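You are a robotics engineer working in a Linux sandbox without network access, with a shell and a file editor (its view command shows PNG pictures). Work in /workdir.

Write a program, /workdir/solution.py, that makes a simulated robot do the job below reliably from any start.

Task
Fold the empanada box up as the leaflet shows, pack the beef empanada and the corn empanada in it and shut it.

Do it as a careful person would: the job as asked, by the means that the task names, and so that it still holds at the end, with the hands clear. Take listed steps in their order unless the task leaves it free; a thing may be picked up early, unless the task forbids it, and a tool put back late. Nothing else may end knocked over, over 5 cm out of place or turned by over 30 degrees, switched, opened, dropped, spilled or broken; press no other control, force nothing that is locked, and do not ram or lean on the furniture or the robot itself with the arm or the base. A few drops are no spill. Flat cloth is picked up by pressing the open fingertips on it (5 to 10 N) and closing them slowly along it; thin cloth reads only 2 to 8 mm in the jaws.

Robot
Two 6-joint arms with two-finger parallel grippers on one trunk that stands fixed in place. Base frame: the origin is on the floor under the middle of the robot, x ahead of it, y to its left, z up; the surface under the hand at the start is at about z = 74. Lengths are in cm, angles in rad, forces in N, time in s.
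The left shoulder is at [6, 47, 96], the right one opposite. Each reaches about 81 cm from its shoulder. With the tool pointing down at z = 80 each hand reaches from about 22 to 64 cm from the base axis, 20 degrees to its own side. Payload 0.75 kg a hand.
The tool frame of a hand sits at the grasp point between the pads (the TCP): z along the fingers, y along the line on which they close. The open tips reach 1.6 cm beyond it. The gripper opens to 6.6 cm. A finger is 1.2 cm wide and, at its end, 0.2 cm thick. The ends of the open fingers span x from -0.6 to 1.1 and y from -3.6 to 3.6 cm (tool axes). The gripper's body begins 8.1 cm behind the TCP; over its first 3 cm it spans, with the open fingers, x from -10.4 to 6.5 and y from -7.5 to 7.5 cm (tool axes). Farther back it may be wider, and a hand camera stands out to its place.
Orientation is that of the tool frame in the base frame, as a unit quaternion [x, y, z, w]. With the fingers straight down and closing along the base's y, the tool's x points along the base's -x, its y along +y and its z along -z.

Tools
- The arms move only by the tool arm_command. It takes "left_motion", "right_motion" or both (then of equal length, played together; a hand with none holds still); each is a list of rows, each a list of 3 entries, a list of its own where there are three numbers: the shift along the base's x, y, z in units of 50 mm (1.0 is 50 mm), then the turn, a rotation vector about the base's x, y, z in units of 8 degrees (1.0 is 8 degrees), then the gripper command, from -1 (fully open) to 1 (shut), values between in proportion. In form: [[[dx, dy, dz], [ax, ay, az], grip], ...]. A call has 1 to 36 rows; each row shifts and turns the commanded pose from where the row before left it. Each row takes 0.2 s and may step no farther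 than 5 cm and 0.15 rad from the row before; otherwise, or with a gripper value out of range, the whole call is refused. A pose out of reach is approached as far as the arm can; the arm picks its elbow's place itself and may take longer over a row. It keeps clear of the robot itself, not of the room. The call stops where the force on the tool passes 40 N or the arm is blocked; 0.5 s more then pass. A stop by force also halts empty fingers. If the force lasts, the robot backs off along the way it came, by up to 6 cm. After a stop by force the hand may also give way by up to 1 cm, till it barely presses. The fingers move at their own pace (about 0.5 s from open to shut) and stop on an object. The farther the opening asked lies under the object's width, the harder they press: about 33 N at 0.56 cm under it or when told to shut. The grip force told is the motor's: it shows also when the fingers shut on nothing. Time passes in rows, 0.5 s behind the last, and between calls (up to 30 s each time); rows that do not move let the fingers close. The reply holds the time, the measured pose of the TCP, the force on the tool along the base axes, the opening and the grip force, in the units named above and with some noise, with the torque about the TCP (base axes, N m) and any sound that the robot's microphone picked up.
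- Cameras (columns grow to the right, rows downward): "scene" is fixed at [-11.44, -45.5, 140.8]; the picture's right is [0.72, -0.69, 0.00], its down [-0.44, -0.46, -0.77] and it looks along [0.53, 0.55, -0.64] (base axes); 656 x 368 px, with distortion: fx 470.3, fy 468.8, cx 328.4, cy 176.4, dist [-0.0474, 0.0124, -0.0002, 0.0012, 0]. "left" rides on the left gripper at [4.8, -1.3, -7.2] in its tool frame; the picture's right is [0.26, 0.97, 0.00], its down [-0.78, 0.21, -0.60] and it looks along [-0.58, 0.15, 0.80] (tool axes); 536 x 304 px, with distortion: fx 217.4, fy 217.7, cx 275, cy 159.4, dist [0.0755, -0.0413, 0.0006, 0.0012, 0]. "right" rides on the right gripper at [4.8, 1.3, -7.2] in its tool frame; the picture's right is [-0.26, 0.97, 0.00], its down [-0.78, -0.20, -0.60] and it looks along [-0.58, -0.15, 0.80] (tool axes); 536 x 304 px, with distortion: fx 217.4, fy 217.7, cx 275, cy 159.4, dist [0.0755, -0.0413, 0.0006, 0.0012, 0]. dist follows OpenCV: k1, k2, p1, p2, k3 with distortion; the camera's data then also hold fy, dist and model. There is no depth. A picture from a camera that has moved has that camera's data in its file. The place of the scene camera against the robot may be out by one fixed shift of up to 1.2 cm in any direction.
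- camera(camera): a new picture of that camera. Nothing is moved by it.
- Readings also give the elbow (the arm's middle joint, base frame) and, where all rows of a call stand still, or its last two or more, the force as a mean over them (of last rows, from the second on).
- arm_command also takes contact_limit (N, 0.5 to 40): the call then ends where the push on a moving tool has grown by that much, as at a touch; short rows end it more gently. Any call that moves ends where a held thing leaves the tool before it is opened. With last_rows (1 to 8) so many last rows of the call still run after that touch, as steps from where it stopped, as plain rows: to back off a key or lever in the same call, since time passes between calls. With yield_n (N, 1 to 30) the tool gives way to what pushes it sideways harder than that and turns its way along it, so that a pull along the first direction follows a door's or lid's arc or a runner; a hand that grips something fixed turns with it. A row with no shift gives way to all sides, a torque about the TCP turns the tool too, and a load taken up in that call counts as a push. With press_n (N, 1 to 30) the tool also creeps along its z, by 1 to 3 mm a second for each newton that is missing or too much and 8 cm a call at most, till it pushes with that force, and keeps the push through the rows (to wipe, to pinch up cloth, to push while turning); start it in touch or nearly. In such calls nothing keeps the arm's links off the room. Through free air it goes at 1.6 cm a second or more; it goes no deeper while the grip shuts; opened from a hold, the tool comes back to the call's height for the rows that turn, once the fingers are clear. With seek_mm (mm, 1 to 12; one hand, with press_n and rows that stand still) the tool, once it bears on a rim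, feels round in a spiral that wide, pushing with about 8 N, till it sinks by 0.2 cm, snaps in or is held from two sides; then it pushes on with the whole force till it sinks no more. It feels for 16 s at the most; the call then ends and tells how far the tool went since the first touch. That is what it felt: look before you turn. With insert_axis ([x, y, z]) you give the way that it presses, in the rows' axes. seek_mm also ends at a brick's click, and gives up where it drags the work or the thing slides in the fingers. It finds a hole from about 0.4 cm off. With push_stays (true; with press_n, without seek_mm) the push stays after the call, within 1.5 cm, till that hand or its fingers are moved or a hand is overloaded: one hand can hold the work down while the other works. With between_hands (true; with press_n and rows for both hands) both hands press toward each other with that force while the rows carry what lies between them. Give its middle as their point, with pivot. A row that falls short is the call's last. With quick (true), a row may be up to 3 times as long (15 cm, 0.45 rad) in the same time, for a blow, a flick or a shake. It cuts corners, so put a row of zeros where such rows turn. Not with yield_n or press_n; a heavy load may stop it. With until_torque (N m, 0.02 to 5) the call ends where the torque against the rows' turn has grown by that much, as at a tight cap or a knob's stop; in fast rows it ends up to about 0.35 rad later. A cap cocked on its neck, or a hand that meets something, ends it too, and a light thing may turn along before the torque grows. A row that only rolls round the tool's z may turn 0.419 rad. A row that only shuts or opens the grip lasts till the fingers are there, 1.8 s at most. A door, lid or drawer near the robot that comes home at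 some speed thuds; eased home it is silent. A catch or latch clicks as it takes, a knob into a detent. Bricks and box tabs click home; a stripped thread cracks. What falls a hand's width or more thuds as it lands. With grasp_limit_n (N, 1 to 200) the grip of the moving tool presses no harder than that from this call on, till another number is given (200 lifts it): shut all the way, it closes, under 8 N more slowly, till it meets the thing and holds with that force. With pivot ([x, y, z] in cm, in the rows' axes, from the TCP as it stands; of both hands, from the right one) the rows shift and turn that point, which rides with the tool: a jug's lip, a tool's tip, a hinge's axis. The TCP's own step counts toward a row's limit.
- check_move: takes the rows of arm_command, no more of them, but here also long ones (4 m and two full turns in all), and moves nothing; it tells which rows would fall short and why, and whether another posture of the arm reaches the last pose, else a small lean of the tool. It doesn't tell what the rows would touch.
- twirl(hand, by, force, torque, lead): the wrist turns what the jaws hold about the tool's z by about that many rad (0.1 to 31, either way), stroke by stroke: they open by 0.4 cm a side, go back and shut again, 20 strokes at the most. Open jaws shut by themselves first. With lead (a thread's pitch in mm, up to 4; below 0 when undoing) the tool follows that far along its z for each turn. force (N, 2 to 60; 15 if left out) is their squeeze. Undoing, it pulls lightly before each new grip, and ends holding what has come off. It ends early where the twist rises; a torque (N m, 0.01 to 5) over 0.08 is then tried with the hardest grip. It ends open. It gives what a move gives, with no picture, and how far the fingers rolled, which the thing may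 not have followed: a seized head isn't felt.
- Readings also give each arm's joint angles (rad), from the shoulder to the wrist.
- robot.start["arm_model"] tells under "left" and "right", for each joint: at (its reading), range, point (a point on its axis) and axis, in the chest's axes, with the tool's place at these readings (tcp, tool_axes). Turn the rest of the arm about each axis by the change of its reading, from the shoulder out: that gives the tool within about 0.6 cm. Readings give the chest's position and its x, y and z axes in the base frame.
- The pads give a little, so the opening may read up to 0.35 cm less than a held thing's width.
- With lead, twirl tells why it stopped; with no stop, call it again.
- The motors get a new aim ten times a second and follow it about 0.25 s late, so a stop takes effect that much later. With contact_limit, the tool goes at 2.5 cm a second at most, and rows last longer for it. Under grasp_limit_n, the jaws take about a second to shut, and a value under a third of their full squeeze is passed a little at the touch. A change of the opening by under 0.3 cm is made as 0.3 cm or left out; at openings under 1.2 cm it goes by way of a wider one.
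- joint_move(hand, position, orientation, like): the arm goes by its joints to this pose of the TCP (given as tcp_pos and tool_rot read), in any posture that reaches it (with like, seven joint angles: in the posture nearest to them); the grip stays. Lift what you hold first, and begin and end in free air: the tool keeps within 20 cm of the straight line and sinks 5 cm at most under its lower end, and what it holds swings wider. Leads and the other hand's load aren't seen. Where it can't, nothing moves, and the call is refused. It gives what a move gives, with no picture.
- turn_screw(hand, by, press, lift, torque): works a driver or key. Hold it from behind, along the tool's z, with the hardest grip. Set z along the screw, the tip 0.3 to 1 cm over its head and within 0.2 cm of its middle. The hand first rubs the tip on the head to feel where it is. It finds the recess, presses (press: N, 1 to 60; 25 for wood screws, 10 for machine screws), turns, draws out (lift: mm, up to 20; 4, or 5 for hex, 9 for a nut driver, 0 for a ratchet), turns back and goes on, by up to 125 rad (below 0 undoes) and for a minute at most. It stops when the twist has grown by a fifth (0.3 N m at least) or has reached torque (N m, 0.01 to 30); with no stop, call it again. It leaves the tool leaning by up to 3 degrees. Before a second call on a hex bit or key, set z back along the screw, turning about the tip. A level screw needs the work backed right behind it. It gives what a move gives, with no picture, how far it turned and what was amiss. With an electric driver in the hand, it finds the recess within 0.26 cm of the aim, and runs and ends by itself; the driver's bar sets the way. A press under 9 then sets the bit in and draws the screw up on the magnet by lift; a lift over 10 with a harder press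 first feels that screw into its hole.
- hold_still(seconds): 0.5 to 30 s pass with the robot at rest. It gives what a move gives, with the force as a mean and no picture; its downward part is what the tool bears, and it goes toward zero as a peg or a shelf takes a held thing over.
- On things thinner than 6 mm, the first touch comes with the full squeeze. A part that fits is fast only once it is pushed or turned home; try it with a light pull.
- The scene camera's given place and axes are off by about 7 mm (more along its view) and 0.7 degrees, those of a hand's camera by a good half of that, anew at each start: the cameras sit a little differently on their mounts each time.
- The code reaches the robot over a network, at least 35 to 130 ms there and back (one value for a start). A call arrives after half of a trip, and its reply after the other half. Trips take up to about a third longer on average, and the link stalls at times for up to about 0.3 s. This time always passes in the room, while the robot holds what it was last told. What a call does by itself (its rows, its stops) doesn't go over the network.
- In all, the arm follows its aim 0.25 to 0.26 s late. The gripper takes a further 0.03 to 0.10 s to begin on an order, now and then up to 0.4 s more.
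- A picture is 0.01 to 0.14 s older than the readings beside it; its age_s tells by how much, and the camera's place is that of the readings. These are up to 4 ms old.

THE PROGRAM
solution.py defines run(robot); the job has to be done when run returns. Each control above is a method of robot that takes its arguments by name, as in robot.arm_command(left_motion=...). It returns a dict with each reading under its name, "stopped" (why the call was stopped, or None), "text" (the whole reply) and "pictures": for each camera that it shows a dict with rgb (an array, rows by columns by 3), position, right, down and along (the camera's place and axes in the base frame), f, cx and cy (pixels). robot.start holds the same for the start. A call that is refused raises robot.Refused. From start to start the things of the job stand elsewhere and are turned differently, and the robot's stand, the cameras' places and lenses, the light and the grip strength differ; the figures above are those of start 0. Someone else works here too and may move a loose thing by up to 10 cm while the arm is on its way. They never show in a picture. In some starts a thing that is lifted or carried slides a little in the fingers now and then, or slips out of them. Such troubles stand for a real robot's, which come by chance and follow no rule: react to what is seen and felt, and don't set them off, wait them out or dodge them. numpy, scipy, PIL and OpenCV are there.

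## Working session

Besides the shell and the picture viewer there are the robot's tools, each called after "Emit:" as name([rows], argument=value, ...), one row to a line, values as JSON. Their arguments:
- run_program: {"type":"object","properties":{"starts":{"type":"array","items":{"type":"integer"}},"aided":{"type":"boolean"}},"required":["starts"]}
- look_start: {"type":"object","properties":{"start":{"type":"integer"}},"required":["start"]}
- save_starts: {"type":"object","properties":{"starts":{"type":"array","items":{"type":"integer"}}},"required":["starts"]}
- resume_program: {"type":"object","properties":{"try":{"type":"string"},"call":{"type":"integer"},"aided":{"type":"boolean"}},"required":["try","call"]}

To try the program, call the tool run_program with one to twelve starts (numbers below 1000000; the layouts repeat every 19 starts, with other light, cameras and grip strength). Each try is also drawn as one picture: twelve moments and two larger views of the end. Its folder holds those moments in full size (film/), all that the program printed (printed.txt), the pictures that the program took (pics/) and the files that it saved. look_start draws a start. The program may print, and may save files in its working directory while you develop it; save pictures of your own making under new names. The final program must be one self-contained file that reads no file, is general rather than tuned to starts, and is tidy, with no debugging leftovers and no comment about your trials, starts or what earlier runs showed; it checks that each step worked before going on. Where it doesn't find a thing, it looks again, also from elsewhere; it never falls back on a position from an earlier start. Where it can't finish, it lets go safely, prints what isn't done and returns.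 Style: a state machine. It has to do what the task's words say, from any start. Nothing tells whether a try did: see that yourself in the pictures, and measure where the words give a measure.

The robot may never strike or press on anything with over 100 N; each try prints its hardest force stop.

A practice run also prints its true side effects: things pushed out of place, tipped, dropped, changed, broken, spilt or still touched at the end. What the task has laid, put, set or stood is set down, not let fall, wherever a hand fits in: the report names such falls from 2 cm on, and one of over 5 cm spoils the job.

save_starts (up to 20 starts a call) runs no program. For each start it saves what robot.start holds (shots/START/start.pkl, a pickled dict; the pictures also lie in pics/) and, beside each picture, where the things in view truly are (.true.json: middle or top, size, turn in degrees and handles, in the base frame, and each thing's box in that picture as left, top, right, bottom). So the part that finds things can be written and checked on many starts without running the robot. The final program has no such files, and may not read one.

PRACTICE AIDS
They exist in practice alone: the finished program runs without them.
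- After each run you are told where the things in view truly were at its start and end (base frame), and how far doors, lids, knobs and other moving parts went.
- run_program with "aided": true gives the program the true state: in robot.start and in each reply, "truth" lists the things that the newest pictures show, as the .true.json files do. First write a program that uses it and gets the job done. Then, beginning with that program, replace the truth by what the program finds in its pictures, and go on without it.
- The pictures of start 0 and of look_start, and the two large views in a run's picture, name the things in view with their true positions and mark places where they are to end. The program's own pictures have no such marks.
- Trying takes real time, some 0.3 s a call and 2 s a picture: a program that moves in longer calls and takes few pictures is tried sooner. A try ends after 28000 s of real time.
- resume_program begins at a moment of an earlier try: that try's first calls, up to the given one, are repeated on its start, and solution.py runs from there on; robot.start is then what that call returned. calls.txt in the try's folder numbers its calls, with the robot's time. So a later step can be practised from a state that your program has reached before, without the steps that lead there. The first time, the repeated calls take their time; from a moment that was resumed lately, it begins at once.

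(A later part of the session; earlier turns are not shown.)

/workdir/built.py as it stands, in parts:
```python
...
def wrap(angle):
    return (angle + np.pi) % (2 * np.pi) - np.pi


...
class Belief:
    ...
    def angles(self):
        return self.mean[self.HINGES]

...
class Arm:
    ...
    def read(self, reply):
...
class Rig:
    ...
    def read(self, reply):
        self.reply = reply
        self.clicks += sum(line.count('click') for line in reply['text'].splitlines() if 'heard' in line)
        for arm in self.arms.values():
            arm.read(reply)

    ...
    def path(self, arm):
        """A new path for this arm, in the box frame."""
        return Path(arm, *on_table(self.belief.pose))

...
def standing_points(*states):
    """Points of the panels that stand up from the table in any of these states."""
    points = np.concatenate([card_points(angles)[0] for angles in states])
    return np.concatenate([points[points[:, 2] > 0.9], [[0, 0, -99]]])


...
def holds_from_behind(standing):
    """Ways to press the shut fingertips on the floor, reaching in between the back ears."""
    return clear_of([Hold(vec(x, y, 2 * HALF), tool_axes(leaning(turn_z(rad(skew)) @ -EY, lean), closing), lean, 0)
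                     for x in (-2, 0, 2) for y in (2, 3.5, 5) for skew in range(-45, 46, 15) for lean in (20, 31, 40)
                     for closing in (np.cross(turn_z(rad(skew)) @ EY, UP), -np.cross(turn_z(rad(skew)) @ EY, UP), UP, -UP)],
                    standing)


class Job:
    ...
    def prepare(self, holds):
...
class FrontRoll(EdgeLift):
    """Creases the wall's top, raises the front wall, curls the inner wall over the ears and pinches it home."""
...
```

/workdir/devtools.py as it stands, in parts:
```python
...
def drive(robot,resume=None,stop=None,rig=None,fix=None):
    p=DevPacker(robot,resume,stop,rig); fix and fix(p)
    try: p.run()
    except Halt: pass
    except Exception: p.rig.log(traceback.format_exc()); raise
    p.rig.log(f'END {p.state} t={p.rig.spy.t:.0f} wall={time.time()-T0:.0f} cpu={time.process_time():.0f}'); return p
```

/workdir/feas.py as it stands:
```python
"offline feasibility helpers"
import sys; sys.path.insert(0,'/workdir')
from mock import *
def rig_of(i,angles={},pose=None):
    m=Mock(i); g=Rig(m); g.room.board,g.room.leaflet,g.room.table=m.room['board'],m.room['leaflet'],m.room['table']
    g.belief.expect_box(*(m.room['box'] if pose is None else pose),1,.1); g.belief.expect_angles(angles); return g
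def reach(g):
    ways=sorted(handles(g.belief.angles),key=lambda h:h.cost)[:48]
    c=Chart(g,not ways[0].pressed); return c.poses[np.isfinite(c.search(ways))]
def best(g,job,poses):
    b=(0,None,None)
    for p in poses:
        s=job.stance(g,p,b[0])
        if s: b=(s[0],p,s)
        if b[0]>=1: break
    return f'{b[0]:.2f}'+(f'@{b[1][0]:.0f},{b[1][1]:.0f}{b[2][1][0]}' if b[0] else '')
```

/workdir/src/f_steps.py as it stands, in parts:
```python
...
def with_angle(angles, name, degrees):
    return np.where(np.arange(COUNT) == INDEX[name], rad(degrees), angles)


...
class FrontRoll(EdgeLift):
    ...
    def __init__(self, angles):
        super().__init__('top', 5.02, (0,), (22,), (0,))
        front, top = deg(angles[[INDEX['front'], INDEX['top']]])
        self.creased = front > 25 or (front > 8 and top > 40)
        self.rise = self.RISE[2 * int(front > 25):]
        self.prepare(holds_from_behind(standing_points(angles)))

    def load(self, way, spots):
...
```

```bash
cd /workdir && grep -h "^JOB\|^MOVE\|^==" /tmp/mock/1/log.txt | sed -n '/front t/,/wings/p' | cut -c1-130; cat > /tmp/f7.py <<'EOF'
import sys,os; sys.path.insert(0,'/workdir')
from feas import *
A={'side+':82,'side-':82,'front ear+':72,'front ear-':72,'back ear+':89,'back ear-':89}
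for i in (1,3):
  for lid in (46,50,52,56):
    g=rig_of(i,{**A,'lid':lid},vec(35.4,7.8,rad(311)) if i==1 else vec(33,14,rad(-40))); P=reach(g); P=P[(P[:,1]<30)&(P[:,0]<50)]
    job=FrontRoll(g.belief.angles); out=f'{i} lid {lid} holds {len(job.holds)}:'
    for yaw in range(140,221,20):
        q=P[np.abs(wrap(P[:,2]-rad(yaw)))<rad(10.1)]
        out+=f' {yaw}:n{len(q)} ymin{q[:,1].min(initial=99):.0f} {best(g,job,q)}'
    print(out,flush=True)
EOF
python3 /tmp/f7.py
```

```text
== 209 front t=557 wall=29 cpu=29
MOVE left grip [-8.2, 3.5, 1.8] to [35.4, 7.8],311 in 17
JOB LidLift lid 1.00 left (-3.5, 0, 1, 22) hold ([-0.0, -0.8], -18) at [35.4, 7.8],311 cpu7
== 240 front t=655 wall=44 cpu=43
MOVE left grip [-8.2, 3.5, 1.8] to [35.4, 17.8],181 in 14
JOB FrontRoll top 0.14 left (0, 0, 1, 22) hold ([-2.0, 3.5], 40) at [35.4, 17.8],181 cpu12
== 282 front t=767 wall=57 cpu=57
== 282 lid t=767 wall=57 cpu=57
== 282 wings t=767 wall=57 cpu=57
1 lid 46 holds 236: 140:n166 ymin14 0.00 160:n264 ymin12 0.59@37,18l 180:n192 ymin12 0.59@34,16l 200:n210 ymin10 0.59@32,12l 220:n208 ymin10 0.00
1 lid 50 holds 224: 140:n166 ymin14 0.00 160:n270 ymin12 0.59@37,16l 180:n194 ymin12 0.59@34,14l 200:n217 ymin10 0.59@32,12l 220:n213 ymin10 0.00
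1 lid 52 holds 214: 140:n186 ymin14 0.20@41,14l 160:n270 ymin12 0.20@37,16l 180:n195 ymin12 0.20@34,14l 200:n219 ymin10 0.20@32,12l 220:n219 ymin8 0.00
1 lid 56 holds 201: 140:n200 ymin14 0.00 160:n296 ymin10 0.14@41,14l 180:n200 ymin12 0.14@34,14l 200:n223 ymin10 0.14@32,16l 220:n227 ymin8 0.00
3 lid 46 holds 236: 140:n178 ymin18 0.00 160:n290 ymin16 0.02@36,20l 180:n257 ymin16 0.59@30,18l 200:n187 ymin16 0.59@30,18l 220:n165 ymin16 0.00
3 lid 50 holds 224: 140:n190 ymin18 0.00 160:n296 ymin16 0.00 180:n271 ymin16 0.59@30,18l 200:n215 ymin16 0.59@30,18l 220:n203 ymin14 0.00
3 lid 52 holds 214: 140:n192 ymin18 0.00 160:n310 ymin16 0.00 180:n275 ymin16 0.15@30,18l 200:n219 ymin16 0.15@30,18l 220:n204 ymin14 0.00
3 lid 56 holds 201: 140:n218 ymin18 0.00 160:n340 ymin16 0.00 180:n288 ymin16 0.14@30,18l 200:n219 ymin16 0.14@30,18l 220:n207 ymin14 0.00
```

```bash
cd /workdir && python3 - <<'EOF'
p='src/f_steps.py'; s=open(p).read()
s=s.replace('''        front, top = deg(angles[[INDEX['front'], INDEX['top']]])
        self.creased = front > 25 or (front > 8 and top > 40)
        self.rise = self.RISE[2 * int(front > 25):]
        self.prepare(holds_from_behind(standing_points(angles)))
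''','''        front, top, lid = deg(angles[[INDEX['front'], INDEX['top'], INDEX['lid']]])
        self.creased = front > 25 or (front > 8 and top > 40)
        self.rise = self.RISE[2 * int(front > 25):]
        self.prepare(holds_from_behind(standing_points(with_angle(angles, 'lid', 0.85 * lid))))  # a raised lid gives way
''')
open(p,'w').write(s)
EOF
./mockall 1 3; cut -c1-330 /tmp/mockall.txt | tail -12
cat > solution.py <<'EOF'
import sys; sys.path.insert(0,'/workdir')
from devtools import *
def run(robot): drive(robot)
EOF
df -h /workdir | tail -1; du -sh runs; free -g | head -2
```

```text
1 done 1213s 474c 113p cpu77 M Sil0.7 M Fol0.5 M Sil0.6 M Fol0.8 Eal1.0 Eal1.0 Eal1.0 Eal0.9 M Lil1.0 M Frl0.5 Wir0.7 Wir1.0 M Wir1.0 Wir1.0 M Fll1.0 M Bal1.0 Par1.0 Par1.0 Shl0.5
3 done 1242s 494c 118p cpu79 M Sir0.3 M Sil0.2 M Fol0.8 M Fol0.8 Eal1.0 Eal0.9 Eal0.7 M Eal1.0 M Lil0.7 M Frl0.5 Wir1.0 Wir1.0 M Wir0.9 Wir0.9 M Fll1.0 M Bal1.0 M Par0.7 M Par0.8 Shl0.5
/dev/vda        252G  3.1G   79G   4% /
1.5G	runs
               total        used        free      shared  buff/cache   available
Mem:               3           0           3           0           0           3
```

Emit:
run_program(starts=[0,1,5,6,10,12], aided=true)

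```text
start 0: the program ran to its end; ended at 1704 s after 531 calls; force stops 0; side effects: none; picture: runs/062_start0/film.png
truly, at the start (base frame, cm): empanada box middle [41.8, 21.8, 74.1], turned 164.0 degrees; beef empanada middle [34.4, -21.6, 76.1], turned 32.0 degrees; empanada box inside top [41.7, 21.7, 74.3], turned 164.0 degrees; corn empanada middle [38.7, -30.7, 76.1], turned 17.0 degrees; serving board middle [36.5, -26.1, 74.4], turned 25.0 degrees; empanada box lid flap middle [34.0, -5.3, 74.1], turned to 0.0 degrees (shut 90.0, open 0.0); empanada box left lid wing middle [45.4, 0.4, 74.1], turned to 0.0 degrees (shut 90.0, open 0.0); empanada box lid middle [36.5, 3.3, 74.1], turned to 0.0 degrees (shut 90.0, open 0.0); empanada box right back ear middle [29.1, 15.2, 74.1], turned to 0.0 degrees (shut 90.0, open 0.0); empanada box back wall middle [39.1, 12.3, 74.1], turned to -0.0 degrees (shut 90.0, open 0.0); empanada box right lid wing middle [27.3, 5.6, 74.1], turned to 0.0 degrees (shut 90.0, open 0.0); empanada box right side middle [31.8, 24.7, 74.1], turned to 0.0 degrees (shut 90.0, open 0.0); empanada box left back ear middle [49.1, 9.5, 74.1], turned to 0.0 degrees (shut 90.0, open 0.0); empanada box left side middle [51.8, 19.0, 74.1], turned to 0.0 degrees (shut 90.0, open 0.0); empanada box front wall middle [44.5, 31.4, 74.1], turned to -0.0 degrees (shut 90.0, open 0.0); empanada box right front ear middle [34.6, 34.5, 74.1], turned to -0.0 degrees (shut 90.0, open 0.0)
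truly, at the end (base frame, cm): serving board middle [36.5, -26.1, 74.4], turned 25.0 degrees; empanada box left back ear middle [29.6, 15.7, 76.4], turned to 89.5 degrees (shut 90.0, open 0.0); empanada box back wall middle [35.2, 15.8, 76.4], turned to 87.5 degrees (shut 90.0, open 0.0); empanada box left lid wing middle [27.5, 8.9, 76.6], turned to 99.5 degrees (shut 90.0, open 0.0); empanada box lid middle [34.9, 8.7, 78.3], turned to 95.1 degrees (shut 90.0, open 0.0); empanada box left side middle [26.7, 8.5, 76.4], turned to 90.1 degrees (shut 90.0, open 0.0); empanada box right side middle [43.0, 7.6, 76.4], turned to 89.6 degrees (shut 90.0, open 0.0); empanada box wall top middle [34.4, 0.7, 78.7], turned to 80.7 degrees (shut 90.0, open 0.0)
truly, parts that move: empanada box lid flap turns from 90 (shut) to 0 (open) degrees: 0 at the start, 0 to 117.2 on the way, 84.5 at the end; empanada box left lid wing turns from 90 (shut) to 0 (open) degrees: 0 at the start, -0.1 to 172 on the way, 99.5 at the end; empanada box lid turns from 90 (shut) to 0 (open) degrees: 0 at the start, -0.1 to 97.5 on the way, 95.1 at the end; empanada box right back ear turns from 90 (shut) to 0 (open) degrees: 0 at the start, -4.9 to 150.7 on the way, 89.9 at the end; empanada box back wall turns from 90 (shut) to 0 (open) degrees: -0 at the start, -2.6 to 90.6 on the way, 87.5 at the end; empanada box right lid wing turns from 90 (shut) to 0 (open) degrees: 0 at the start, 0 to 172 on the way, 99.3 at the end; empanada box right side turns from 90 (shut) to 0 (open) degrees: 0 at the start, 0 to 137.9 on the way, 89.6 at the end; empanada box left back ear turns from 90 (shut) to 0 (open) degrees: 0 at the start, -2 to 149.5 on the way, 89.5 at the end
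front: the inner wall is not in the fingers
front: the inner wall is not in the fingers
front: the inner wall is not in the fingers
flap: the box is not where it was
pack: the empanada is not in the fingers
The box is folded, packed and shut.

start 1: the program ran to its end; ended at 1767 s after 541 calls; force stops 0; side effects: none; picture: runs/062_start1/film.png
truly, at the start (base frame, cm): empanada box middle [42.9, 31.8, 74.1], turned 161.0 degrees; beef empanada middle [50.0, -16.2, 76.1], turned -113.0 degrees; empanada box inside top [42.8, 31.6, 74.3], turned 161.0 degrees; corn empanada middle [41.4, -11.1, 76.1], turned -128.0 degrees; empanada box front wall middle [46.1, 41.2, 74.1], turned to -0.0 degrees (shut 90.0, open 0.0); empanada box left side middle [52.7, 28.4, 74.1], turned to 0.0 degrees (shut 90.0, open 0.0); empanada box wall top middle [46.9, 43.6, 74.1], turned to -0.0 degrees (shut 90.0, open 0.0); empanada box back wall middle [39.7, 22.4, 74.1], turned to -0.0 degrees (shut 90.0, open 0.0); empanada box left front ear middle [56.0, 38.1, 74.1], turned to -0.0 degrees (shut 90.0, open 0.0); empanada box right side middle [33.0, 35.1, 74.1], turned to 0.0 degrees (shut 90.0, open 0.0); empanada box inner wall middle [47.7, 46.0, 74.1], turned to 0.0 degrees (shut 90.0, open 0.0); empanada box left back ear middle [49.5, 19.1, 74.1], turned to 0.0 degrees (shut 90.0, open 0.0); empanada box right front ear middle [36.3, 44.8, 74.1], turned to -0.0 degrees (shut 90.0, open 0.0); empanada box lid flap middle [33.7, 5.0, 74.1], turned to 0.0 degrees (shut 90.0, open 0.0); empanada box right back ear middle [29.8, 25.8, 74.1], turned to 0.0 degrees (shut 90.0, open 0.0); empanada box lid middle [36.6, 13.5, 74.1], turned to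 0.0 degrees (shut 90.0, open 0.0)
truly, at the end (base frame, cm): empanada box middle [33.9, 10.6, 74.1], turned 0.0 degrees; empanada box inside top [33.9, 10.8, 74.3], turned 0.0 degrees; empanada box left back ear middle [28.2, 18.0, 76.4], turned to 89.4 degrees (shut 90.0, open 0.0); empanada box back wall middle [33.9, 18.3, 76.4], turned to 88.1 degrees (shut 90.0, open 0.0); empanada box lid middle [33.9, 11.2, 78.5], turned to 93.0 degrees (shut 90.0, open 0.0); empanada box left lid wing middle [26.4, 11.0, 76.8], turned to 99.0 degrees (shut 90.0, open 0.0); empanada box left side middle [25.7, 10.6, 76.4], turned to 89.5 degrees (shut 90.0, open 0.0); serving board middle [45.7, -13.6, 74.4], turned -120.0 degrees; empanada box right side middle [42.0, 10.6, 76.4], turned to 89.2 degrees (shut 90.0, open 0.0); empanada box wall top middle [33.8, 3.2, 78.7], turned to 81.3 degrees (shut 90.0, open 0.0)
truly, parts that move: empanada box front wall turns from 90 (shut) to 0 (open) degrees: -0 at the start, -0 to 93.1 on the way, 89.4 at the end; empanada box left side turns from 90 (shut) to 0 (open) degrees: 0 at the start, 0 to 137.1 on the way, 89.5 at the end; empanada box wall top turns from 90 (shut) to 0 (open) degrees: -0 at the start, -0 to 120.2 on the way, 81.3 at the end; empanada box back wall turns from 90 (shut) to 0 (open) degrees: -0 at the start, -3.4 to 90.5 on the way, 88.1 at the end; empanada box left front ear turns from 90 (shut) to 0 (open) degrees: -0 at the start, -3.6 to 122.3 on the way, 89.6 at the end; empanada box right side turns from 90 (shut) to 0 (open) degrees: 0 at the start, -0.1 to 132.8 on the way, 89.2 at the end; empanada box inner wall turns from 90 (shut) to 0 (open) degrees: 0 at the start, -1.3 to 108.5 on the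 way, 97.7 at the end; empanada box left back ear turns from 90 (shut) to 0 (open) degrees: 0 at the start, -3.7 to 147.2 on the way, 89.4 at the end
front: the inner wall is not in the fingers
wings: the box is not where it was
wings: the box is not where it was
flap: the box is not where it was
The box is folded, packed and shut.

start 5: the program ran to its end; ended at 1631 s after 519 calls; force stops 0; side effects: none; picture: runs/062_start5/film.png
truly, at the start (base frame, cm): empanada box middle [40.1, 23.6, 74.1], turned -24.0 degrees; beef empanada middle [48.5, -14.1, 76.1], turned 26.0 degrees; empanada box inside top [40.2, 23.8, 74.3], turned -24.0 degrees; corn empanada middle [51.8, -23.6, 76.1], turned 11.0 degrees; empanada box left front ear middle [26.5, 18.5, 74.1], turned to -0.0 degrees (shut 90.0, open 0.0); empanada box front wall middle [36.1, 14.5, 74.1], turned to -0.0 degrees (shut 90.0, open 0.0); empanada box wall top middle [35.1, 12.2, 74.1], turned to -0.0 degrees (shut 90.0, open 0.0); empanada box inner wall middle [34.1, 9.8, 74.1], turned to 0.0 degrees (shut 90.0, open 0.0); empanada box left side middle [30.6, 27.8, 74.1], turned to 0.0 degrees (shut 90.0, open 0.0); empanada box right front ear middle [45.5, 10.1, 74.1], turned to -0.0 degrees (shut 90.0, open 0.0); empanada box right side middle [49.7, 19.4, 74.1], turned to 0.0 degrees (shut 90.0, open 0.0); empanada box left back ear middle [34.6, 36.8, 74.1], turned to 0.0 degrees (shut 90.0, open 0.0); empanada box back wall middle [44.2, 32.7, 74.1], turned to -0.0 degrees (shut 90.0, open 0.0); serving board middle [50.2, -18.9, 74.4], turned 19.0 degrees; empanada box right back ear middle [53.6, 28.4, 74.1], turned to 0.0 degrees (shut 90.0, open 0.0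); empanada box left lid wing middle [39.5, 45.4, 74.1], turned to 0.0 degrees (shut 90.0, open 0.0)
truly, at the end (base frame, cm): empanada box middle [35.2, 9.9, 74.1], turned 4.0 degrees; empanada box inside top [35.2, 10.1, 74.3], turned 4.0 degrees; empanada box back wall middle [34.6, 17.7, 76.4], turned to 87.4 degrees (shut 90.0, open 0.0); empanada box lid middle [35.2, 10.6, 78.4], turned to 94.6 degrees (shut 90.0, open 0.0); serving board middle [50.2, -18.9, 74.4], turned 19.0 degrees; empanada box left lid wing middle [27.8, 9.8, 76.7], turned to 99.3 degrees (shut 90.0, open 0.0); empanada box left side middle [27.1, 9.3, 76.4], turned to 89.7 degrees (shut 90.0, open 0.0); empanada box right side middle [43.4, 10.5, 76.4], turned to 89.4 degrees (shut 90.0, open 0.0)
truly, parts that move: empanada box left front ear turns from 90 (shut) to 0 (open) degrees: -0 at the start, -2 to 121.5 on the way, 89.6 at the end; empanada box front wall turns from 90 (shut) to 0 (open) degrees: -0 at the start, -0.7 to 93 on the way, 89.4 at the end; empanada box wall top turns from 90 (shut) to 0 (open) degrees: -0 at the start, -0 to 122.1 on the way, 81 at the end; empanada box inner wall turns from 90 (shut) to 0 (open) degrees: 0 at the start, 0 to 106.5 on the way, 98 at the end; empanada box left side turns from 90 (shut) to 0 (open) degrees: 0 at the start, 0 to 135.3 on the way, 89.7 at the end; empanada box right front ear turns from 90 (shut) to 0 (open) degrees: -0 at the start, -4.1 to 122.2 on the way, 89.6 at the end; empanada box right side turns from 90 (shut) to 0 (open) degrees: 0 at the start, 0 to 137.6 on the way, 89.4 at the end; empanada box left back ear turns from 90 (shut) to 0 (open) degrees: 0 at the start, -1.7 to 150.2 on the way, 89.5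 at the end
sides: the box is not where it was
sides: the box is not where it was
sides: the box is not where it was
ears: the box is not where it was
ears: the box is not where it was
front: the box is not where it was
The box is folded, packed and shut.

start 6: the program ran to its end; ended at 1901 s after 573 calls; force stops 3, the hardest at 57 N; side effects: none; picture: runs/062_start6/film.png
truly, at the start (base frame, cm): empanada box middle [29.7, 29.9, 74.1], turned -161.0 degrees; beef empanada middle [25.7, -6.2, 76.1], turned 36.0 degrees; empanada box inside top [29.7, 29.8, 74.3], turned -161.0 degrees; corn empanada middle [30.5, -14.9, 76.1], turned 21.0 degrees; serving board middle [28.1, -10.5, 74.4], turned 29.0 degrees; empanada box left side middle [39.5, 33.3, 74.1], turned to 0.0 degrees (shut 90.0, open 0.0); empanada box right lid wing middle [27.1, 8.3, 74.1], turned to 0.0 degrees (shut 90.0, open 0.0); empanada box lid flap middle [38.8, 3.2, 74.1], turned to 0.0 degrees (shut 90.0, open 0.0); empanada box left back ear middle [42.7, 23.9, 74.1], turned to 0.0 degrees (shut 90.0, open 0.0); empanada box left front ear middle [36.2, 42.9, 74.1], turned to -0.0 degrees (shut 90.0, open 0.0); empanada box front wall middle [26.5, 39.3, 74.1], turned to -0.0 degrees (shut 90.0, open 0.0); empanada box back wall middle [32.9, 20.5, 74.1], turned to -0.0 degrees (shut 90.0, open 0.0); empanada box lid middle [35.9, 11.6, 74.1], turned to 0.0 degrees (shut 90.0, open 0.0); empanada box wall top middle [25.6, 41.8, 74.1], turned to -0.0 degrees (shut 90.0, open 0.0); empanada box inner wall middle [24.8, 44.2, 74.1], turned to 0.0 degrees (shut 90.0, open 0.0); empanada box right side middle [19.8, 26.6, 74.1], turned to 0.0 degrees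 (shut 90.0, open 0.0)
truly, at the end (base frame, cm): empanada box back wall middle [40.5, 16.4, 76.4], turned to 88.9 degrees (shut 90.0, open 0.0); serving board middle [28.1, -10.5, 74.4], turned 29.0 degrees; empanada box left lid wing middle [33.5, 8.7, 76.6], turned to 99.3 degrees (shut 90.0, open 0.0); empanada box left side middle [32.7, 8.2, 76.4], turned to 89.5 degrees (shut 90.0, open 0.0); empanada box lid middle [40.9, 9.2, 78.3], turned to 93.8 degrees (shut 90.0, open 0.0)
truly, parts that move: empanada box left side turns from 90 (shut) to 0 (open) degrees: 0 at the start, -0.2 to 140.7 on the way, 89.5 at the end; empanada box right lid wing turns from 90 (shut) to 0 (open) degrees: 0 at the start, 0 to 172 on the way, 99.2 at the end; empanada box lid flap turns from 90 (shut) to 0 (open) degrees: 0 at the start, 0 to 116.7 on the way, 85.9 at the end; empanada box left back ear turns from 90 (shut) to 0 (open) degrees: 0 at the start, -11.8 to 150 on the way, 89.5 at the end; empanada box left front ear turns from 90 (shut) to 0 (open) degrees: -0 at the start, -9.4 to 121.7 on the way, 89.6 at the end; empanada box front wall turns from 90 (shut) to 0 (open) degrees: -0 at the start, -0 to 92.7 on the way, 89.4 at the end; empanada box back wall turns from 90 (shut) to 0 (open) degrees: -0 at the start, -1.9 to 90.6 on the way, 88.9 at the end; empanada box lid turns from 90 (shut) to 0 (open) degrees: 0 at the start, -0.1 to 96.6 on the way, 93.8 at the end
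sides: the box is not where it was
sides: stopped in row 7 (left hand): the force on the tool passed its limit at 42 N (the readings are from after the stop); the commanded pose is now the measured one
sides: stopped in row 6 (left hand): the force on the tool passed its limit at 57 N (the readings are from after the stop); the commanded pose is now the measured one
sides: stopped in row 6 (left hand): the force on the tool passed its limit at 49 N (the readings are from after the stop); the commanded pose is now the measured one
front: the inner wall is not in the fingers
front: the inner wall is not in the fingers
The box is folded, packed and shut.

start 10: the program ran to its end; ended at 1781 s after 536 calls; force stops 0; side effects: none; picture: runs/062_start10/film.png
truly, at the start (base frame, cm): empanada box middle [47.5, 27.0, 74.1], turned 161.0 degrees; beef empanada middle [58.4, -11.0, 76.1], turned -62.0 degrees; empanada box inside top [47.5, 26.8, 74.3], turned 161.0 degrees; corn empanada middle [49.1, -14.6, 76.1], turned -77.0 degrees; empanada box right side middle [37.7, 30.3, 74.1], turned to 0.0 degrees (shut 90.0, open 0.0); empanada box right back ear middle [34.5, 20.9, 74.1], turned to 0.0 degrees (shut 90.0, open 0.0); empanada box back wall middle [44.4, 17.5, 74.1], turned to -0.0 degrees (shut 90.0, open 0.0); empanada box right front ear middle [40.9, 39.9, 74.1], turned to -0.0 degrees (shut 90.0, open 0.0); empanada box right lid wing middle [32.3, 11.4, 74.1], turned to 0.0 degrees (shut 90.0, open 0.0); empanada box front wall middle [50.7, 36.4, 74.1], turned to -0.0 degrees (shut 90.0, open 0.0); empanada box lid middle [41.4, 8.6, 74.1], turned to 0.0 degrees (shut 90.0, open 0.0); empanada box wall top middle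 [51.6, 38.8, 74.1], turned to -0.0 degrees (shut 90.0, open 0.0); empanada box left side middle [57.4, 23.6, 74.1], turned to 0.0 degrees (shut 90.0, open 0.0); empanada box left back ear middle [54.2, 14.3, 74.1], turned to 0.0 degrees (shut 90.0, open 0.0); empanada box inner wall middle [52.4, 41.2, 74.1], turned to 0.0 degrees (shut 90.0, open 0.0); empanada box left front ear middle [60.7, 33.3, 74.1], turned to -0.0 degrees (shut 90.0, open 0.0)
truly, at the end (base frame, cm): empanada box back wall middle [36.0, 16.9, 76.4], turned to 88.1 degrees (shut 90.0, open 0.0); empanada box lid middle [36.4, 9.8, 78.3], turned to 94.5 degrees (shut 90.0, open 0.0); empanada box left lid wing middle [29.0, 9.2, 76.6], turned to 99.3 degrees (shut 90.0, open 0.0); empanada box left side middle [28.3, 8.7, 76.4], turned to 89.6 degrees (shut 90.0, open 0.0); empanada box right side middle [44.6, 9.7, 76.4], turned to 89.6 degrees (shut 90.0, open 0.0); serving board middle [53.7, -12.8, 74.4], turned -69.0 degrees
truly, parts that move: empanada box right side turns from 90 (shut) to 0 (open) degrees: 0 at the start, -0.2 to 133.3 on the way, 89.6 at the end; empanada box right back ear turns from 90 (shut) to 0 (open) degrees: 0 at the start, 0 to 150 on the way, 90.7 at the end; empanada box back wall turns from 90 (shut) to 0 (open) degrees: -0 at the start, -3.9 to 90.7 on the way, 88.1 at the end; empanada box right front ear turns from 90 (shut) to 0 (open) degrees: -0 at the start, -0.8 to 122.1 on the way, 89.6 at the end; empanada box right lid wing turns from 90 (shut) to 0 (open) degrees: 0 at the start, 0 to 172 on the way, 99.3 at the end; empanada box front wall turns from 90 (shut) to 0 (open) degrees: -0 at the start, -0.1 to 93.5 on the way, 89.4 at the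 end; empanada box lid turns from 90 (shut) to 0 (open) degrees: 0 at the start, -0.1 to 97.3 on the way, 94.5 at the end; empanada box wall top turns from 90 (shut) to 0 (open) degrees: -0 at the start, -0 to 122.1 on the way, 81.4 at the end
sides: the box is not where it was
front: the inner wall is not in the fingers
wings: the box is not where it was
The box is folded, packed and shut.

start 12: the program ran to its end; ended at 1537 s after 483 calls; force stops 0; side effects: none; picture: runs/062_start12/film.png
truly, at the start (base frame, cm): empanada box middle [33.5, 20.2, 74.1], turned 43.0 degrees; beef empanada middle [31.7, -31.6, 76.1], turned -178.0 degrees; empanada box inside top [33.4, 20.4, 74.3], turned 43.0 degrees; corn empanada middle [32.6, -21.6, 76.1], turned 167.0 degrees; empanada box left side middle [25.9, 13.1, 74.1], turned to 0.0 degrees (shut 90.0, open 0.0); empanada box left front ear middle [32.9, 5.7, 74.1], turned to -0.0 degrees (shut 90.0, open 0.0); empanada box front wall middle [40.3, 13.0, 74.1], turned to -0.0 degrees (shut 90.0, open 0.0); empanada box wall top middle [42.1, 11.1, 74.1], turned to -0.0 degrees (shut 90.0, open 0.0); empanada box inner wall middle [43.8, 9.2, 74.1], turned to 0.0 degrees (shut 90.0, open 0.0); empanada box left back ear middle [19.2, 20.3, 74.1], turned to 0.0 degrees (shut 90.0, open 0.0); empanada box back wall middle [26.7, 27.5, 74.1], turned to -0.0 degrees (shut 90.0, open 0.0); empanada box right side middle [41.1, 27.4, 74.1], turned to -0.0 degrees (shut 90.0, open 0.0); empanada box right front ear middle [48.1, 19.9, 74.1], turned to -0.0 degrees (shut 90.0, open 0.0); serving board middle [32.1, -26.6, 74.4], turned 175.0 degrees; empanada box right back ear middle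 [34.4, 34.5, 74.1], turned to 0.0 degrees (shut 90.0, open 0.0); empanada box left lid wing middle [13.2, 28.1, 74.1], turned to 0.0 degrees (shut 90.0, open 0.0)
truly, at the end (base frame, cm): serving board middle [32.1, -26.6, 74.4], turned 175.0 degrees; empanada box back wall middle [34.4, 16.6, 76.4], turned to 88.9 degrees (shut 90.0, open 0.0); empanada box lid middle [35.2, 9.5, 78.4], turned to 93.2 degrees (shut 90.0, open 0.0); empanada box left lid wing middle [27.9, 8.4, 76.7], turned to 99.1 degrees (shut 90.0, open 0.0); empanada box left side middle [27.2, 8.0, 76.4], turned to 89.4 degrees (shut 90.0, open 0.0); empanada box right side middle [43.4, 10.0, 76.4], turned to 89.5 degrees (shut 90.0, open 0.0)
truly, parts that move: empanada box left side turns from 90 (shut) to 0 (open) degrees: 0 at the start, 0 to 134.1 on the way, 89.4 at the end; empanada box left front ear turns from 90 (shut) to 0 (open) degrees: -0 at the start, -0.1 to 121.5 on the way, 89.6 at the end; empanada box front wall turns from 90 (shut) to 0 (open) degrees: -0 at the start, -0 to 93.5 on the way, 89.4 at the end; empanada box wall top turns from 90 (shut) to 0 (open) degrees: -0 at the start, -0 to 121.5 on the way, 84 at the end; empanada box inner wall turns from 90 (shut) to 0 (open) degrees: 0 at the start, 0 to 108.4 on the way, 95 at the end; empanada box left back ear turns from 90 (shut) to 0 (open) degrees: 0 at the start, -0.2 to 150.1 on the way, 89.5 at the end; empanada box back wall turns from 90 (shut) to 0 (open) degrees: -0 at the start, -3.2 to 90.6 on the way, 88.9 at the end; empanada box right side turns from 90 (shut) to 0 (open) degrees: -0 at the start, -0 to 137.3 on the way, 89.5 at the end
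wings: the box is not where it was
wings: the box is not where it was
The box is folded, packed and shut.
```

```bash
cd /workdir
tail -3 /tmp/mem.txt; sort -k2 -n /tmp/mem.txt | tail -1; for i in 0 1 5 6 10 12; do echo "--- $i $(tail -1 runs/062_start$i/log.txt)"; grep -B2 '^!!' runs/062_start$i/log.txt | grep -v '^--' | grep -A2 "BAD" | grep -v '^--' | cut -c1-150 | paste - - - | sed 's/Moved the box is not where it was//; s/\t/ /g' | cut -c1-230; done
```

```text
22:59:04 629 0.14 293:python3.13 23:python3.13 16:process_api 15:python3.13 15:python3.13 5:bash 4:sh
23:01:04 612 0.05 293:python3.13 23:python3.13 15:python3.13 15:process_api 5:bash 4:sh 4:sh
23:03:04 334 0.00 23:python3.13 15:python3.13 15:process_api 5:bash 4:sh 3:ps 3:awk
22:53:04 1805 0.33 360:python3.13 302:python3.13 293:python3.13 270:python3.13 264:python3.13 260:python3.13 23:python3.13
--- 0 END done t=1704 wall=2306 cpu=144
  410 fit r BAD 81/153 d[0.0, 0.0],0.0 410 CHECK_BOX err[0.5, -0.1],0.9 Fl~37(17) | 37.6,9.1,-164  cpu0 !! flap:  @ flap do run call check_box
--- 1 END done t=1767 wall=2423 cpu=185
  374 fit r BAD 69/203 d[0.0, 0.0],0.0 374 CHECK_BOX err[0.1, 0.0],0.1 Fl~45(15) | 42.0,27.8,179  cpu0 !! wings:  @ wings do run call check_box
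  406 fit l BAD 11/38 d[0.0, 0.0],0.0 406 CHECK_BOX err[-0.6, -0.9],0.8 L~32(37) Fl~45(15) | 36.0,28.1,170  cpu0 !! wings:  @ wings do run call check_box
  437 fit r BAD 22/106 d[0.0, 0.0],0.0 437 CHECK_BOX err[1.0, -0.0],1.3 L~28(37) Fl~45(16) | 34.3,8.4,-70  cpu0 !! flap:  @ flap do run call check_box
--- 5 END done t=1631 wall=2290 cpu=141
  101 fit r BAD 86/148 d[0.0, 0.0],0.0 101 CHECK_BOX err[0.5, 0.2],-0.5  | 38.9,16.6,-22  cpu0 !! sides:  @ sides do run call check_box
  126 fit r BAD 76/138 d[0.0, 0.0],0.0 126 CHECK_BOX err[0.6, 0.2],0.1  | 39.7,16.9,-25  cpu0 !! sides:  @ sides do run call check_box
  160 fit r BAD 99/173 d[0.0, 0.0],0.0 160 CHECK_BOX err[0.7, 0.1],0.6  | 41.3,25.0,-176  cpu0 !! sides:  @ sides do run call check_box
  187 fit r BAD 91/167 d[0.0, 0.0],0.0 187 CHECK_BOX err[0.5, -0.1],0.4 Ef+~10(6) | 41.5,25.1,-176  cpu0 !! ears:  @ ears do run call check_box
  215 fit r BAD 84/163 d[0.0, 0.0],0.0 215 CHECK_BOX err[0.5, 0.1],0.3  | 41.6,25.3,-176  cpu0 !! ears:  @ ears do run call check_box
  281 fit s BAD 72/131 d[0.0, 0.0],0.0 281 CHECK_BOX err[0.6, -0.1],0.1  | 32.2,18.0,175  cpu0 !! front:  @ front do run call check_box
--- 6 END done t=1901 wall=2686 cpu=159
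  73 fit r BAD 135/237 d[0.0, 0.0],0.0 73 CHECK_BOX err[0.4, 0.5],0.0 Eb-~10(-1) | 45.5,35.7,161  cpu0 !! sides:  @ sides do run call check_box
--- 10 END done t=1781 wall=2461 cpu=188
  100 fit r BAD 129/235 d[0.0, 0.0],0.0 100 CHECK_BOX err[-0.9, 0.0],-0.7 Eb-~9(5) | 43.5,30.9,-178  cpu0 !! sides:  @ sides do run call check_box
  406 fit r BAD 145/292 d[0.0, 0.0],0.0 406 CHECK_BOX err[-1.0, -0.2],0.1 Fl~36(2) | 45.4,25.9,175  cpu0 !! wings:  @ wings do run call check_box
--- 12 END done t=1537 wall=2221 cpu=143
  283 fit r BAD 68/114 d[0.0, 0.0],0.0 283 CHECK_BOX err[0.3, -0.6],-0.2  | 38.4,25.0,164  cpu0 !! wings:  @ wings do run call check_box
  355 fit r BAD 101/193 d[0.0, 0.0],0.0 355 CHECK_BOX err[0.1, -0.9],-0.6 Fl~41(24) | 41.8,18.9,-177  cpu0 !! wings:  @ wings do run call check_box
```

View /workdir/runs/062_start0/film.png

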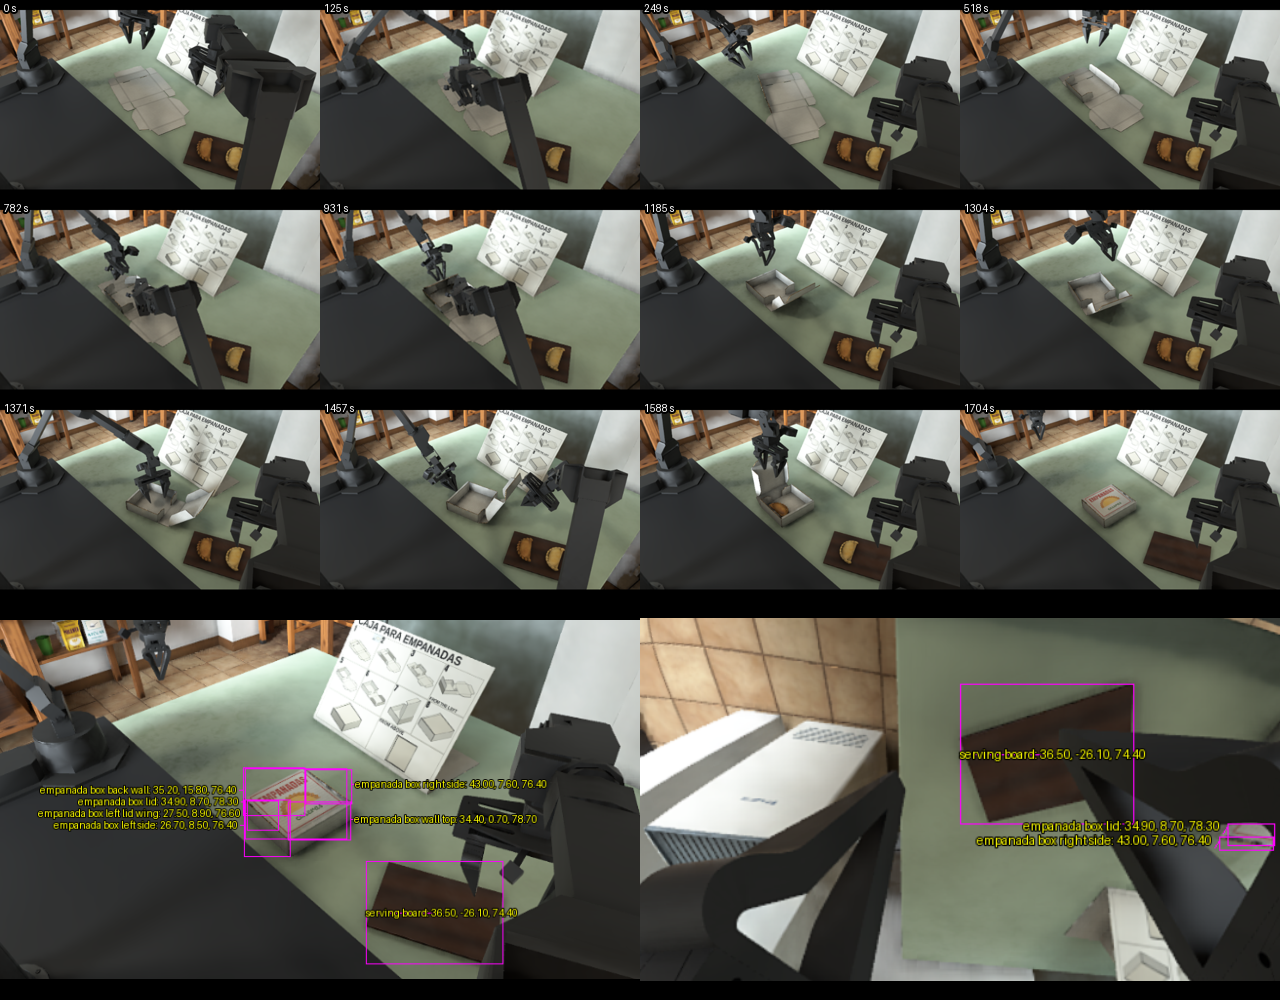

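```bash
cd /workdir && for i in 0 1 5 6 10 12; do echo "--- $i"; sed -n '/^JOB FrontRoll/,/^== .* lid/p' runs/062_start$i/log.txt | grep "JOB\|lift_edge\|crease_top\|wait\|INSPECT" | grep -v "MOVE" | sed 's/|r e.*| /| /; s/ |l e/ e/' | cut -c1-125 | awk '/JOB/{n++} n<=2' | head -14; done
```

```text
--- 0
JOB FrontRoll top 0.64 left (0, 0, 1, 22) hold ([-2.0, 5.0], 40) at [33.9, 19.0],175 cpu4
206 lift_edge e[0.15,1.18,-0.09] 1.8 F[1,-0,-2] | 33.6,18.9,175 
207 crease_top e[0.04,0.95,0.11] 1.3 F[3,-3,1] | 33.6,18.9,175 
208 wait 33.6,18.9,175 
209 crease_top e[-0.01,-0.12,0] 0.3 F[-1,0,2] | 33.6,18.9,175 
!! front: Trouble the inner wall is not in the fingers @ front do run perform crease_top
216 INSPECT err[0.5, -0.0],0.6  | 33.7,19.2,175  cpu3
JOB FrontRoll top 0.64 left (0, 0, 1, 22) hold ([-2.0, 5.0], 40) at [34.2, 19.2],176 cpu0
225 lift_edge e[0.09,1.18,-0.14] 1.5 F[1,-1,-2] | 33.6,19.1,175 F=0.8 T=-0.5
226 crease_top e[-0.01,0.96,0.05] 1.4 F[4,-2,1] | 33.6,19.1,175 
227 wait 33.6,19.1,175 
228 crease_top e[0.01,-0.24,-0.03] 0.5 F[1,0,2] | 33.6,19.1,175 
!! front: Trouble the inner wall is not in the fingers @ front do run perform crease_top
237 INSPECT err[0.5, 0.0],-0.3  | 33.6,19.4,176  cpu3
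--- 1
JOB FrontRoll top 0.75 left (0, 0, 1, 22) hold ([0.0, 3.5], 40) at [35.8, 15.5],179 cpu13
280 lift_edge e[0.16,1.18,-0.26] 1.8 F[-0,-1,-3] | 35.8,15.8,179 T=7 I=-1.3 L=33
281 crease_top e[0.15,0.98,-0.06] 1.6 F[3,-3,1] | 35.8,15.8,179 
282 wait 35.9,15.8,179 
283 crease_top e[0.1,-0.16,-0.07] 0.2 F[-0,1,2] | 35.9,15.9,179 
!! front: Trouble the inner wall is not in the fingers @ front do run perform crease_top
291 INSPECT err[0.0, -0.3],0.5  | 35.9,15.9,178  cpu4
JOB FrontRoll top 0.75 left (0, 0, 1, 22) hold ([0.0, 3.5], 40) at [35.9, 15.6],179 cpu0
300 lift_edge e[0.15,0.2,-0.27] 0.8 F[2,-5,0] | 35.9,16.0,178 F=2.8 T=48 I=14
301 crease_top e[-0.16,0.1,-0.05] 0.8 F[4,-8,2] | 35.9,16.0,178 F=9 T=114 I=10 L=35 Ef+=79 Ef-=77
302 wait 35.9,16.0,178 F=8 T=120 I=9 Ef+=83 Ef-=82
303 crease_top e[0.12,-0.26,-0.06] 0.7 F[1,1,1] o0.2/33 | 35.9,16.0,178 F=0 T=90 I=6 Ef+=72 Ef-=72
304 crease_top e[0.09,-0.2,-0.01] 0.4 F[0,-0,2] o0.17/33 | 36.0,16.0,178 F=22 T=74 I=1.4 S-=81
305 crease_top e[0.1,-0.13,-0.09] 0.6 F[-1,1,2] | 36.0,16.0,178 F=13 T=71
--- 5
JOB FrontRoll top 0.74 left (0, 0, 1, 22) hold ([0.0, 3.5], 40) at [32.8, 18.0],175 cpu4
286 INSPECT err[0.7, -0.2],-0.0  | 32.2,18.0,175  cpu3
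JOB FrontRoll top 0.75 left (0, 0, 1, 22) hold ([0.0, 3.5], 40) at [32.9, 17.8],175 cpu0
295 lift_edge e[0.32,0.5,0.07] 0.9 F[1,-6,0] | 32.2,18.1,175 F=3.0 T=52 I=14
296 crease_top e[0.12,0.48,0.13] 0.8 F[3,-6,2] | 32.2,18.1,175 F=8 T=118 I=9 Ef+=80 Ef-=81
297 wait 32.2,18.1,175 F=5.9 T=122 Ef+=82 Ef-=82
298 crease_top e[0.07,-0.18,0.18] 0.4 F[-4,3,-0] o0.18/32 | 32.2,18.1,175 F=1.1 T=92 I=4.1 Ef+=72 Ef-=72
299 crease_top e[0.1,-0.18,0.22] 0.2 F[-1,2,1] o0.18/33 | 32.2,18.1,175 F=23 T=73 I=1.2 S-=80
300 crease_top e[0.2,-0.03,0.18] 0.4 F[-2,0,2] | 32.2,18.1,175 F=14 T=72 I=1.3
323 INSPECT err[0.7, -0.1],-0.7  | 32.2,17.9,175 S+=89 cpu2
--- 6
JOB FrontRoll top 0.65 right (0, 0, -1, 22) hold ([-2.0, 3.5], 40) at [41.2, 2.0],29 cpu4
252 lift_edge | 41.0,1.3,29 F=0.9 I=-0.6
253 crease_top | 41.0,1.3,29 
254 wait 41.1,1.2,29 
255 crease_top | 41.1,1.2,29 
!! front: Trouble the inner wall is not in the fingers @ front do run perform crease_top
263 INSPECT err[0.5, 0.5],0.2 I~5(-1) | 41.0,1.2,29  cpu3
JOB FrontRoll top 0.65 right (0, 0, -1, 22) hold ([-2.0, 3.5], 40) at [41.5, 1.7],29 cpu0
272 lift_edge | 41.2,0.9,29 F=0 T=3.8 I=-1.5
273 crease_top | 41.2,0.9,29 
274 wait 41.3,0.8,29 
275 crease_top | 41.3,0.8,29 
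!! front: Trouble the inner wall is not in the fingers @ front do run perform crease_top
285 INSPECT err[0.5, 0.5],0.2 I~4(-1) | 41.3,0.7,29  cpu3
--- 10
JOB FrontRoll top 0.64 left (0, 0, 1, 22) hold ([0.0, 5.0], 40) at [33.3, 19.6],175 cpu5
235 lift_edge e[0.19,1.14,-0.04] 1.5 F[-0,-1,-3] | 34.3,19.5,176 T=8 I=-1.4
236 crease_top e[0.11,1.1,0.07] 1.4 F[3,-2,1] | 34.3,19.5,176 
237 wait 34.3,19.5,176 
238 crease_top e[-0.12,-0.3,-0.04] 0.5 F[-0,-1,2] | 34.3,19.5,176 
!! front: Trouble the inner wall is not in the fingers @ front do run perform crease_top
245 INSPECT err[-0.7, -0.3],0.2 T~2(8) | 34.4,19.7,175  cpu3
JOB FrontRoll top 0.64 left (0, 0, 1, 22) hold ([0.0, 5.0], 40) at [33.7, 19.4],175 cpu0
253 lift_edge e[0.12,0.57,-0.15] 0.6 F[2,-5,-0] | 34.4,19.6,175 F=2.4 T=54 I=14
254 crease_top e[-0.15,0.34,-0.03] 0.4 F[4,-6,2] | 34.4,19.6,175 F=8 T=118 I=9 Ef+=82 Ef-=81
255 wait 34.4,19.6,175 T=122 I=8 Ef+=84 Ef-=84
256 crease_top e[-0.22,-0.14,-0.05] 0.2 F[-2,1,6] o0.18/33 | 34.4,19.6,175 F=0 T=93 I=4.2 Ef+=72 Ef-=72
257 crease_top e[-0.23,-0.13,0] 0.4 F[0,-0,1] o0.18/32 | 34.4,19.7,175 F=22 T=76 I=0
258 crease_top e[0.03,0.04,0.19] 0.2 F[-1,2,2] | 34.4,19.7,175 F=11 T=72 I=0.7
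--- 12
JOB FrontRoll top 0.74 left (0, 0, 1, 22) hold ([0.0, 3.5], 40) at [34.0, 18.2],174 cpu4
213 lift_edge e[0.1,0.5,-0.1] 1.0 F[3,-6,2] | 33.7,18.8,174 T=54 I=15
214 crease_top e[-0.03,0.33,-0.08] 0.9 F[4,-6,2] | 33.7,18.8,174 F=8 T=117 I=11 Ef+=81 Ef-=82
215 wait 33.7,18.8,174 T=122 I=10 Ef+=84 Ef-=84
216 crease_top e[-0.07,-0.15,-0.11] 0.2 F[-1,0,4] o0.2/33 | 33.7,18.8,174 F=0 T=92 I=6 Ef+=72 Ef-=72
217 crease_top e[-0.06,-0.06,0.1] 0.2 F[0,-0,1] o0.2/33 | 33.7,18.8,174 F=25 T=72 I=1.6 S+=80 S-=79
218 crease_top e[0.01,0.06,-0.12] 0.1 F[-1,1,1] | 33.7,18.8,174 F=15
241 INSPECT err[0.2, -0.8],-0.5  | 33.9,19.1,174  cpu2
```

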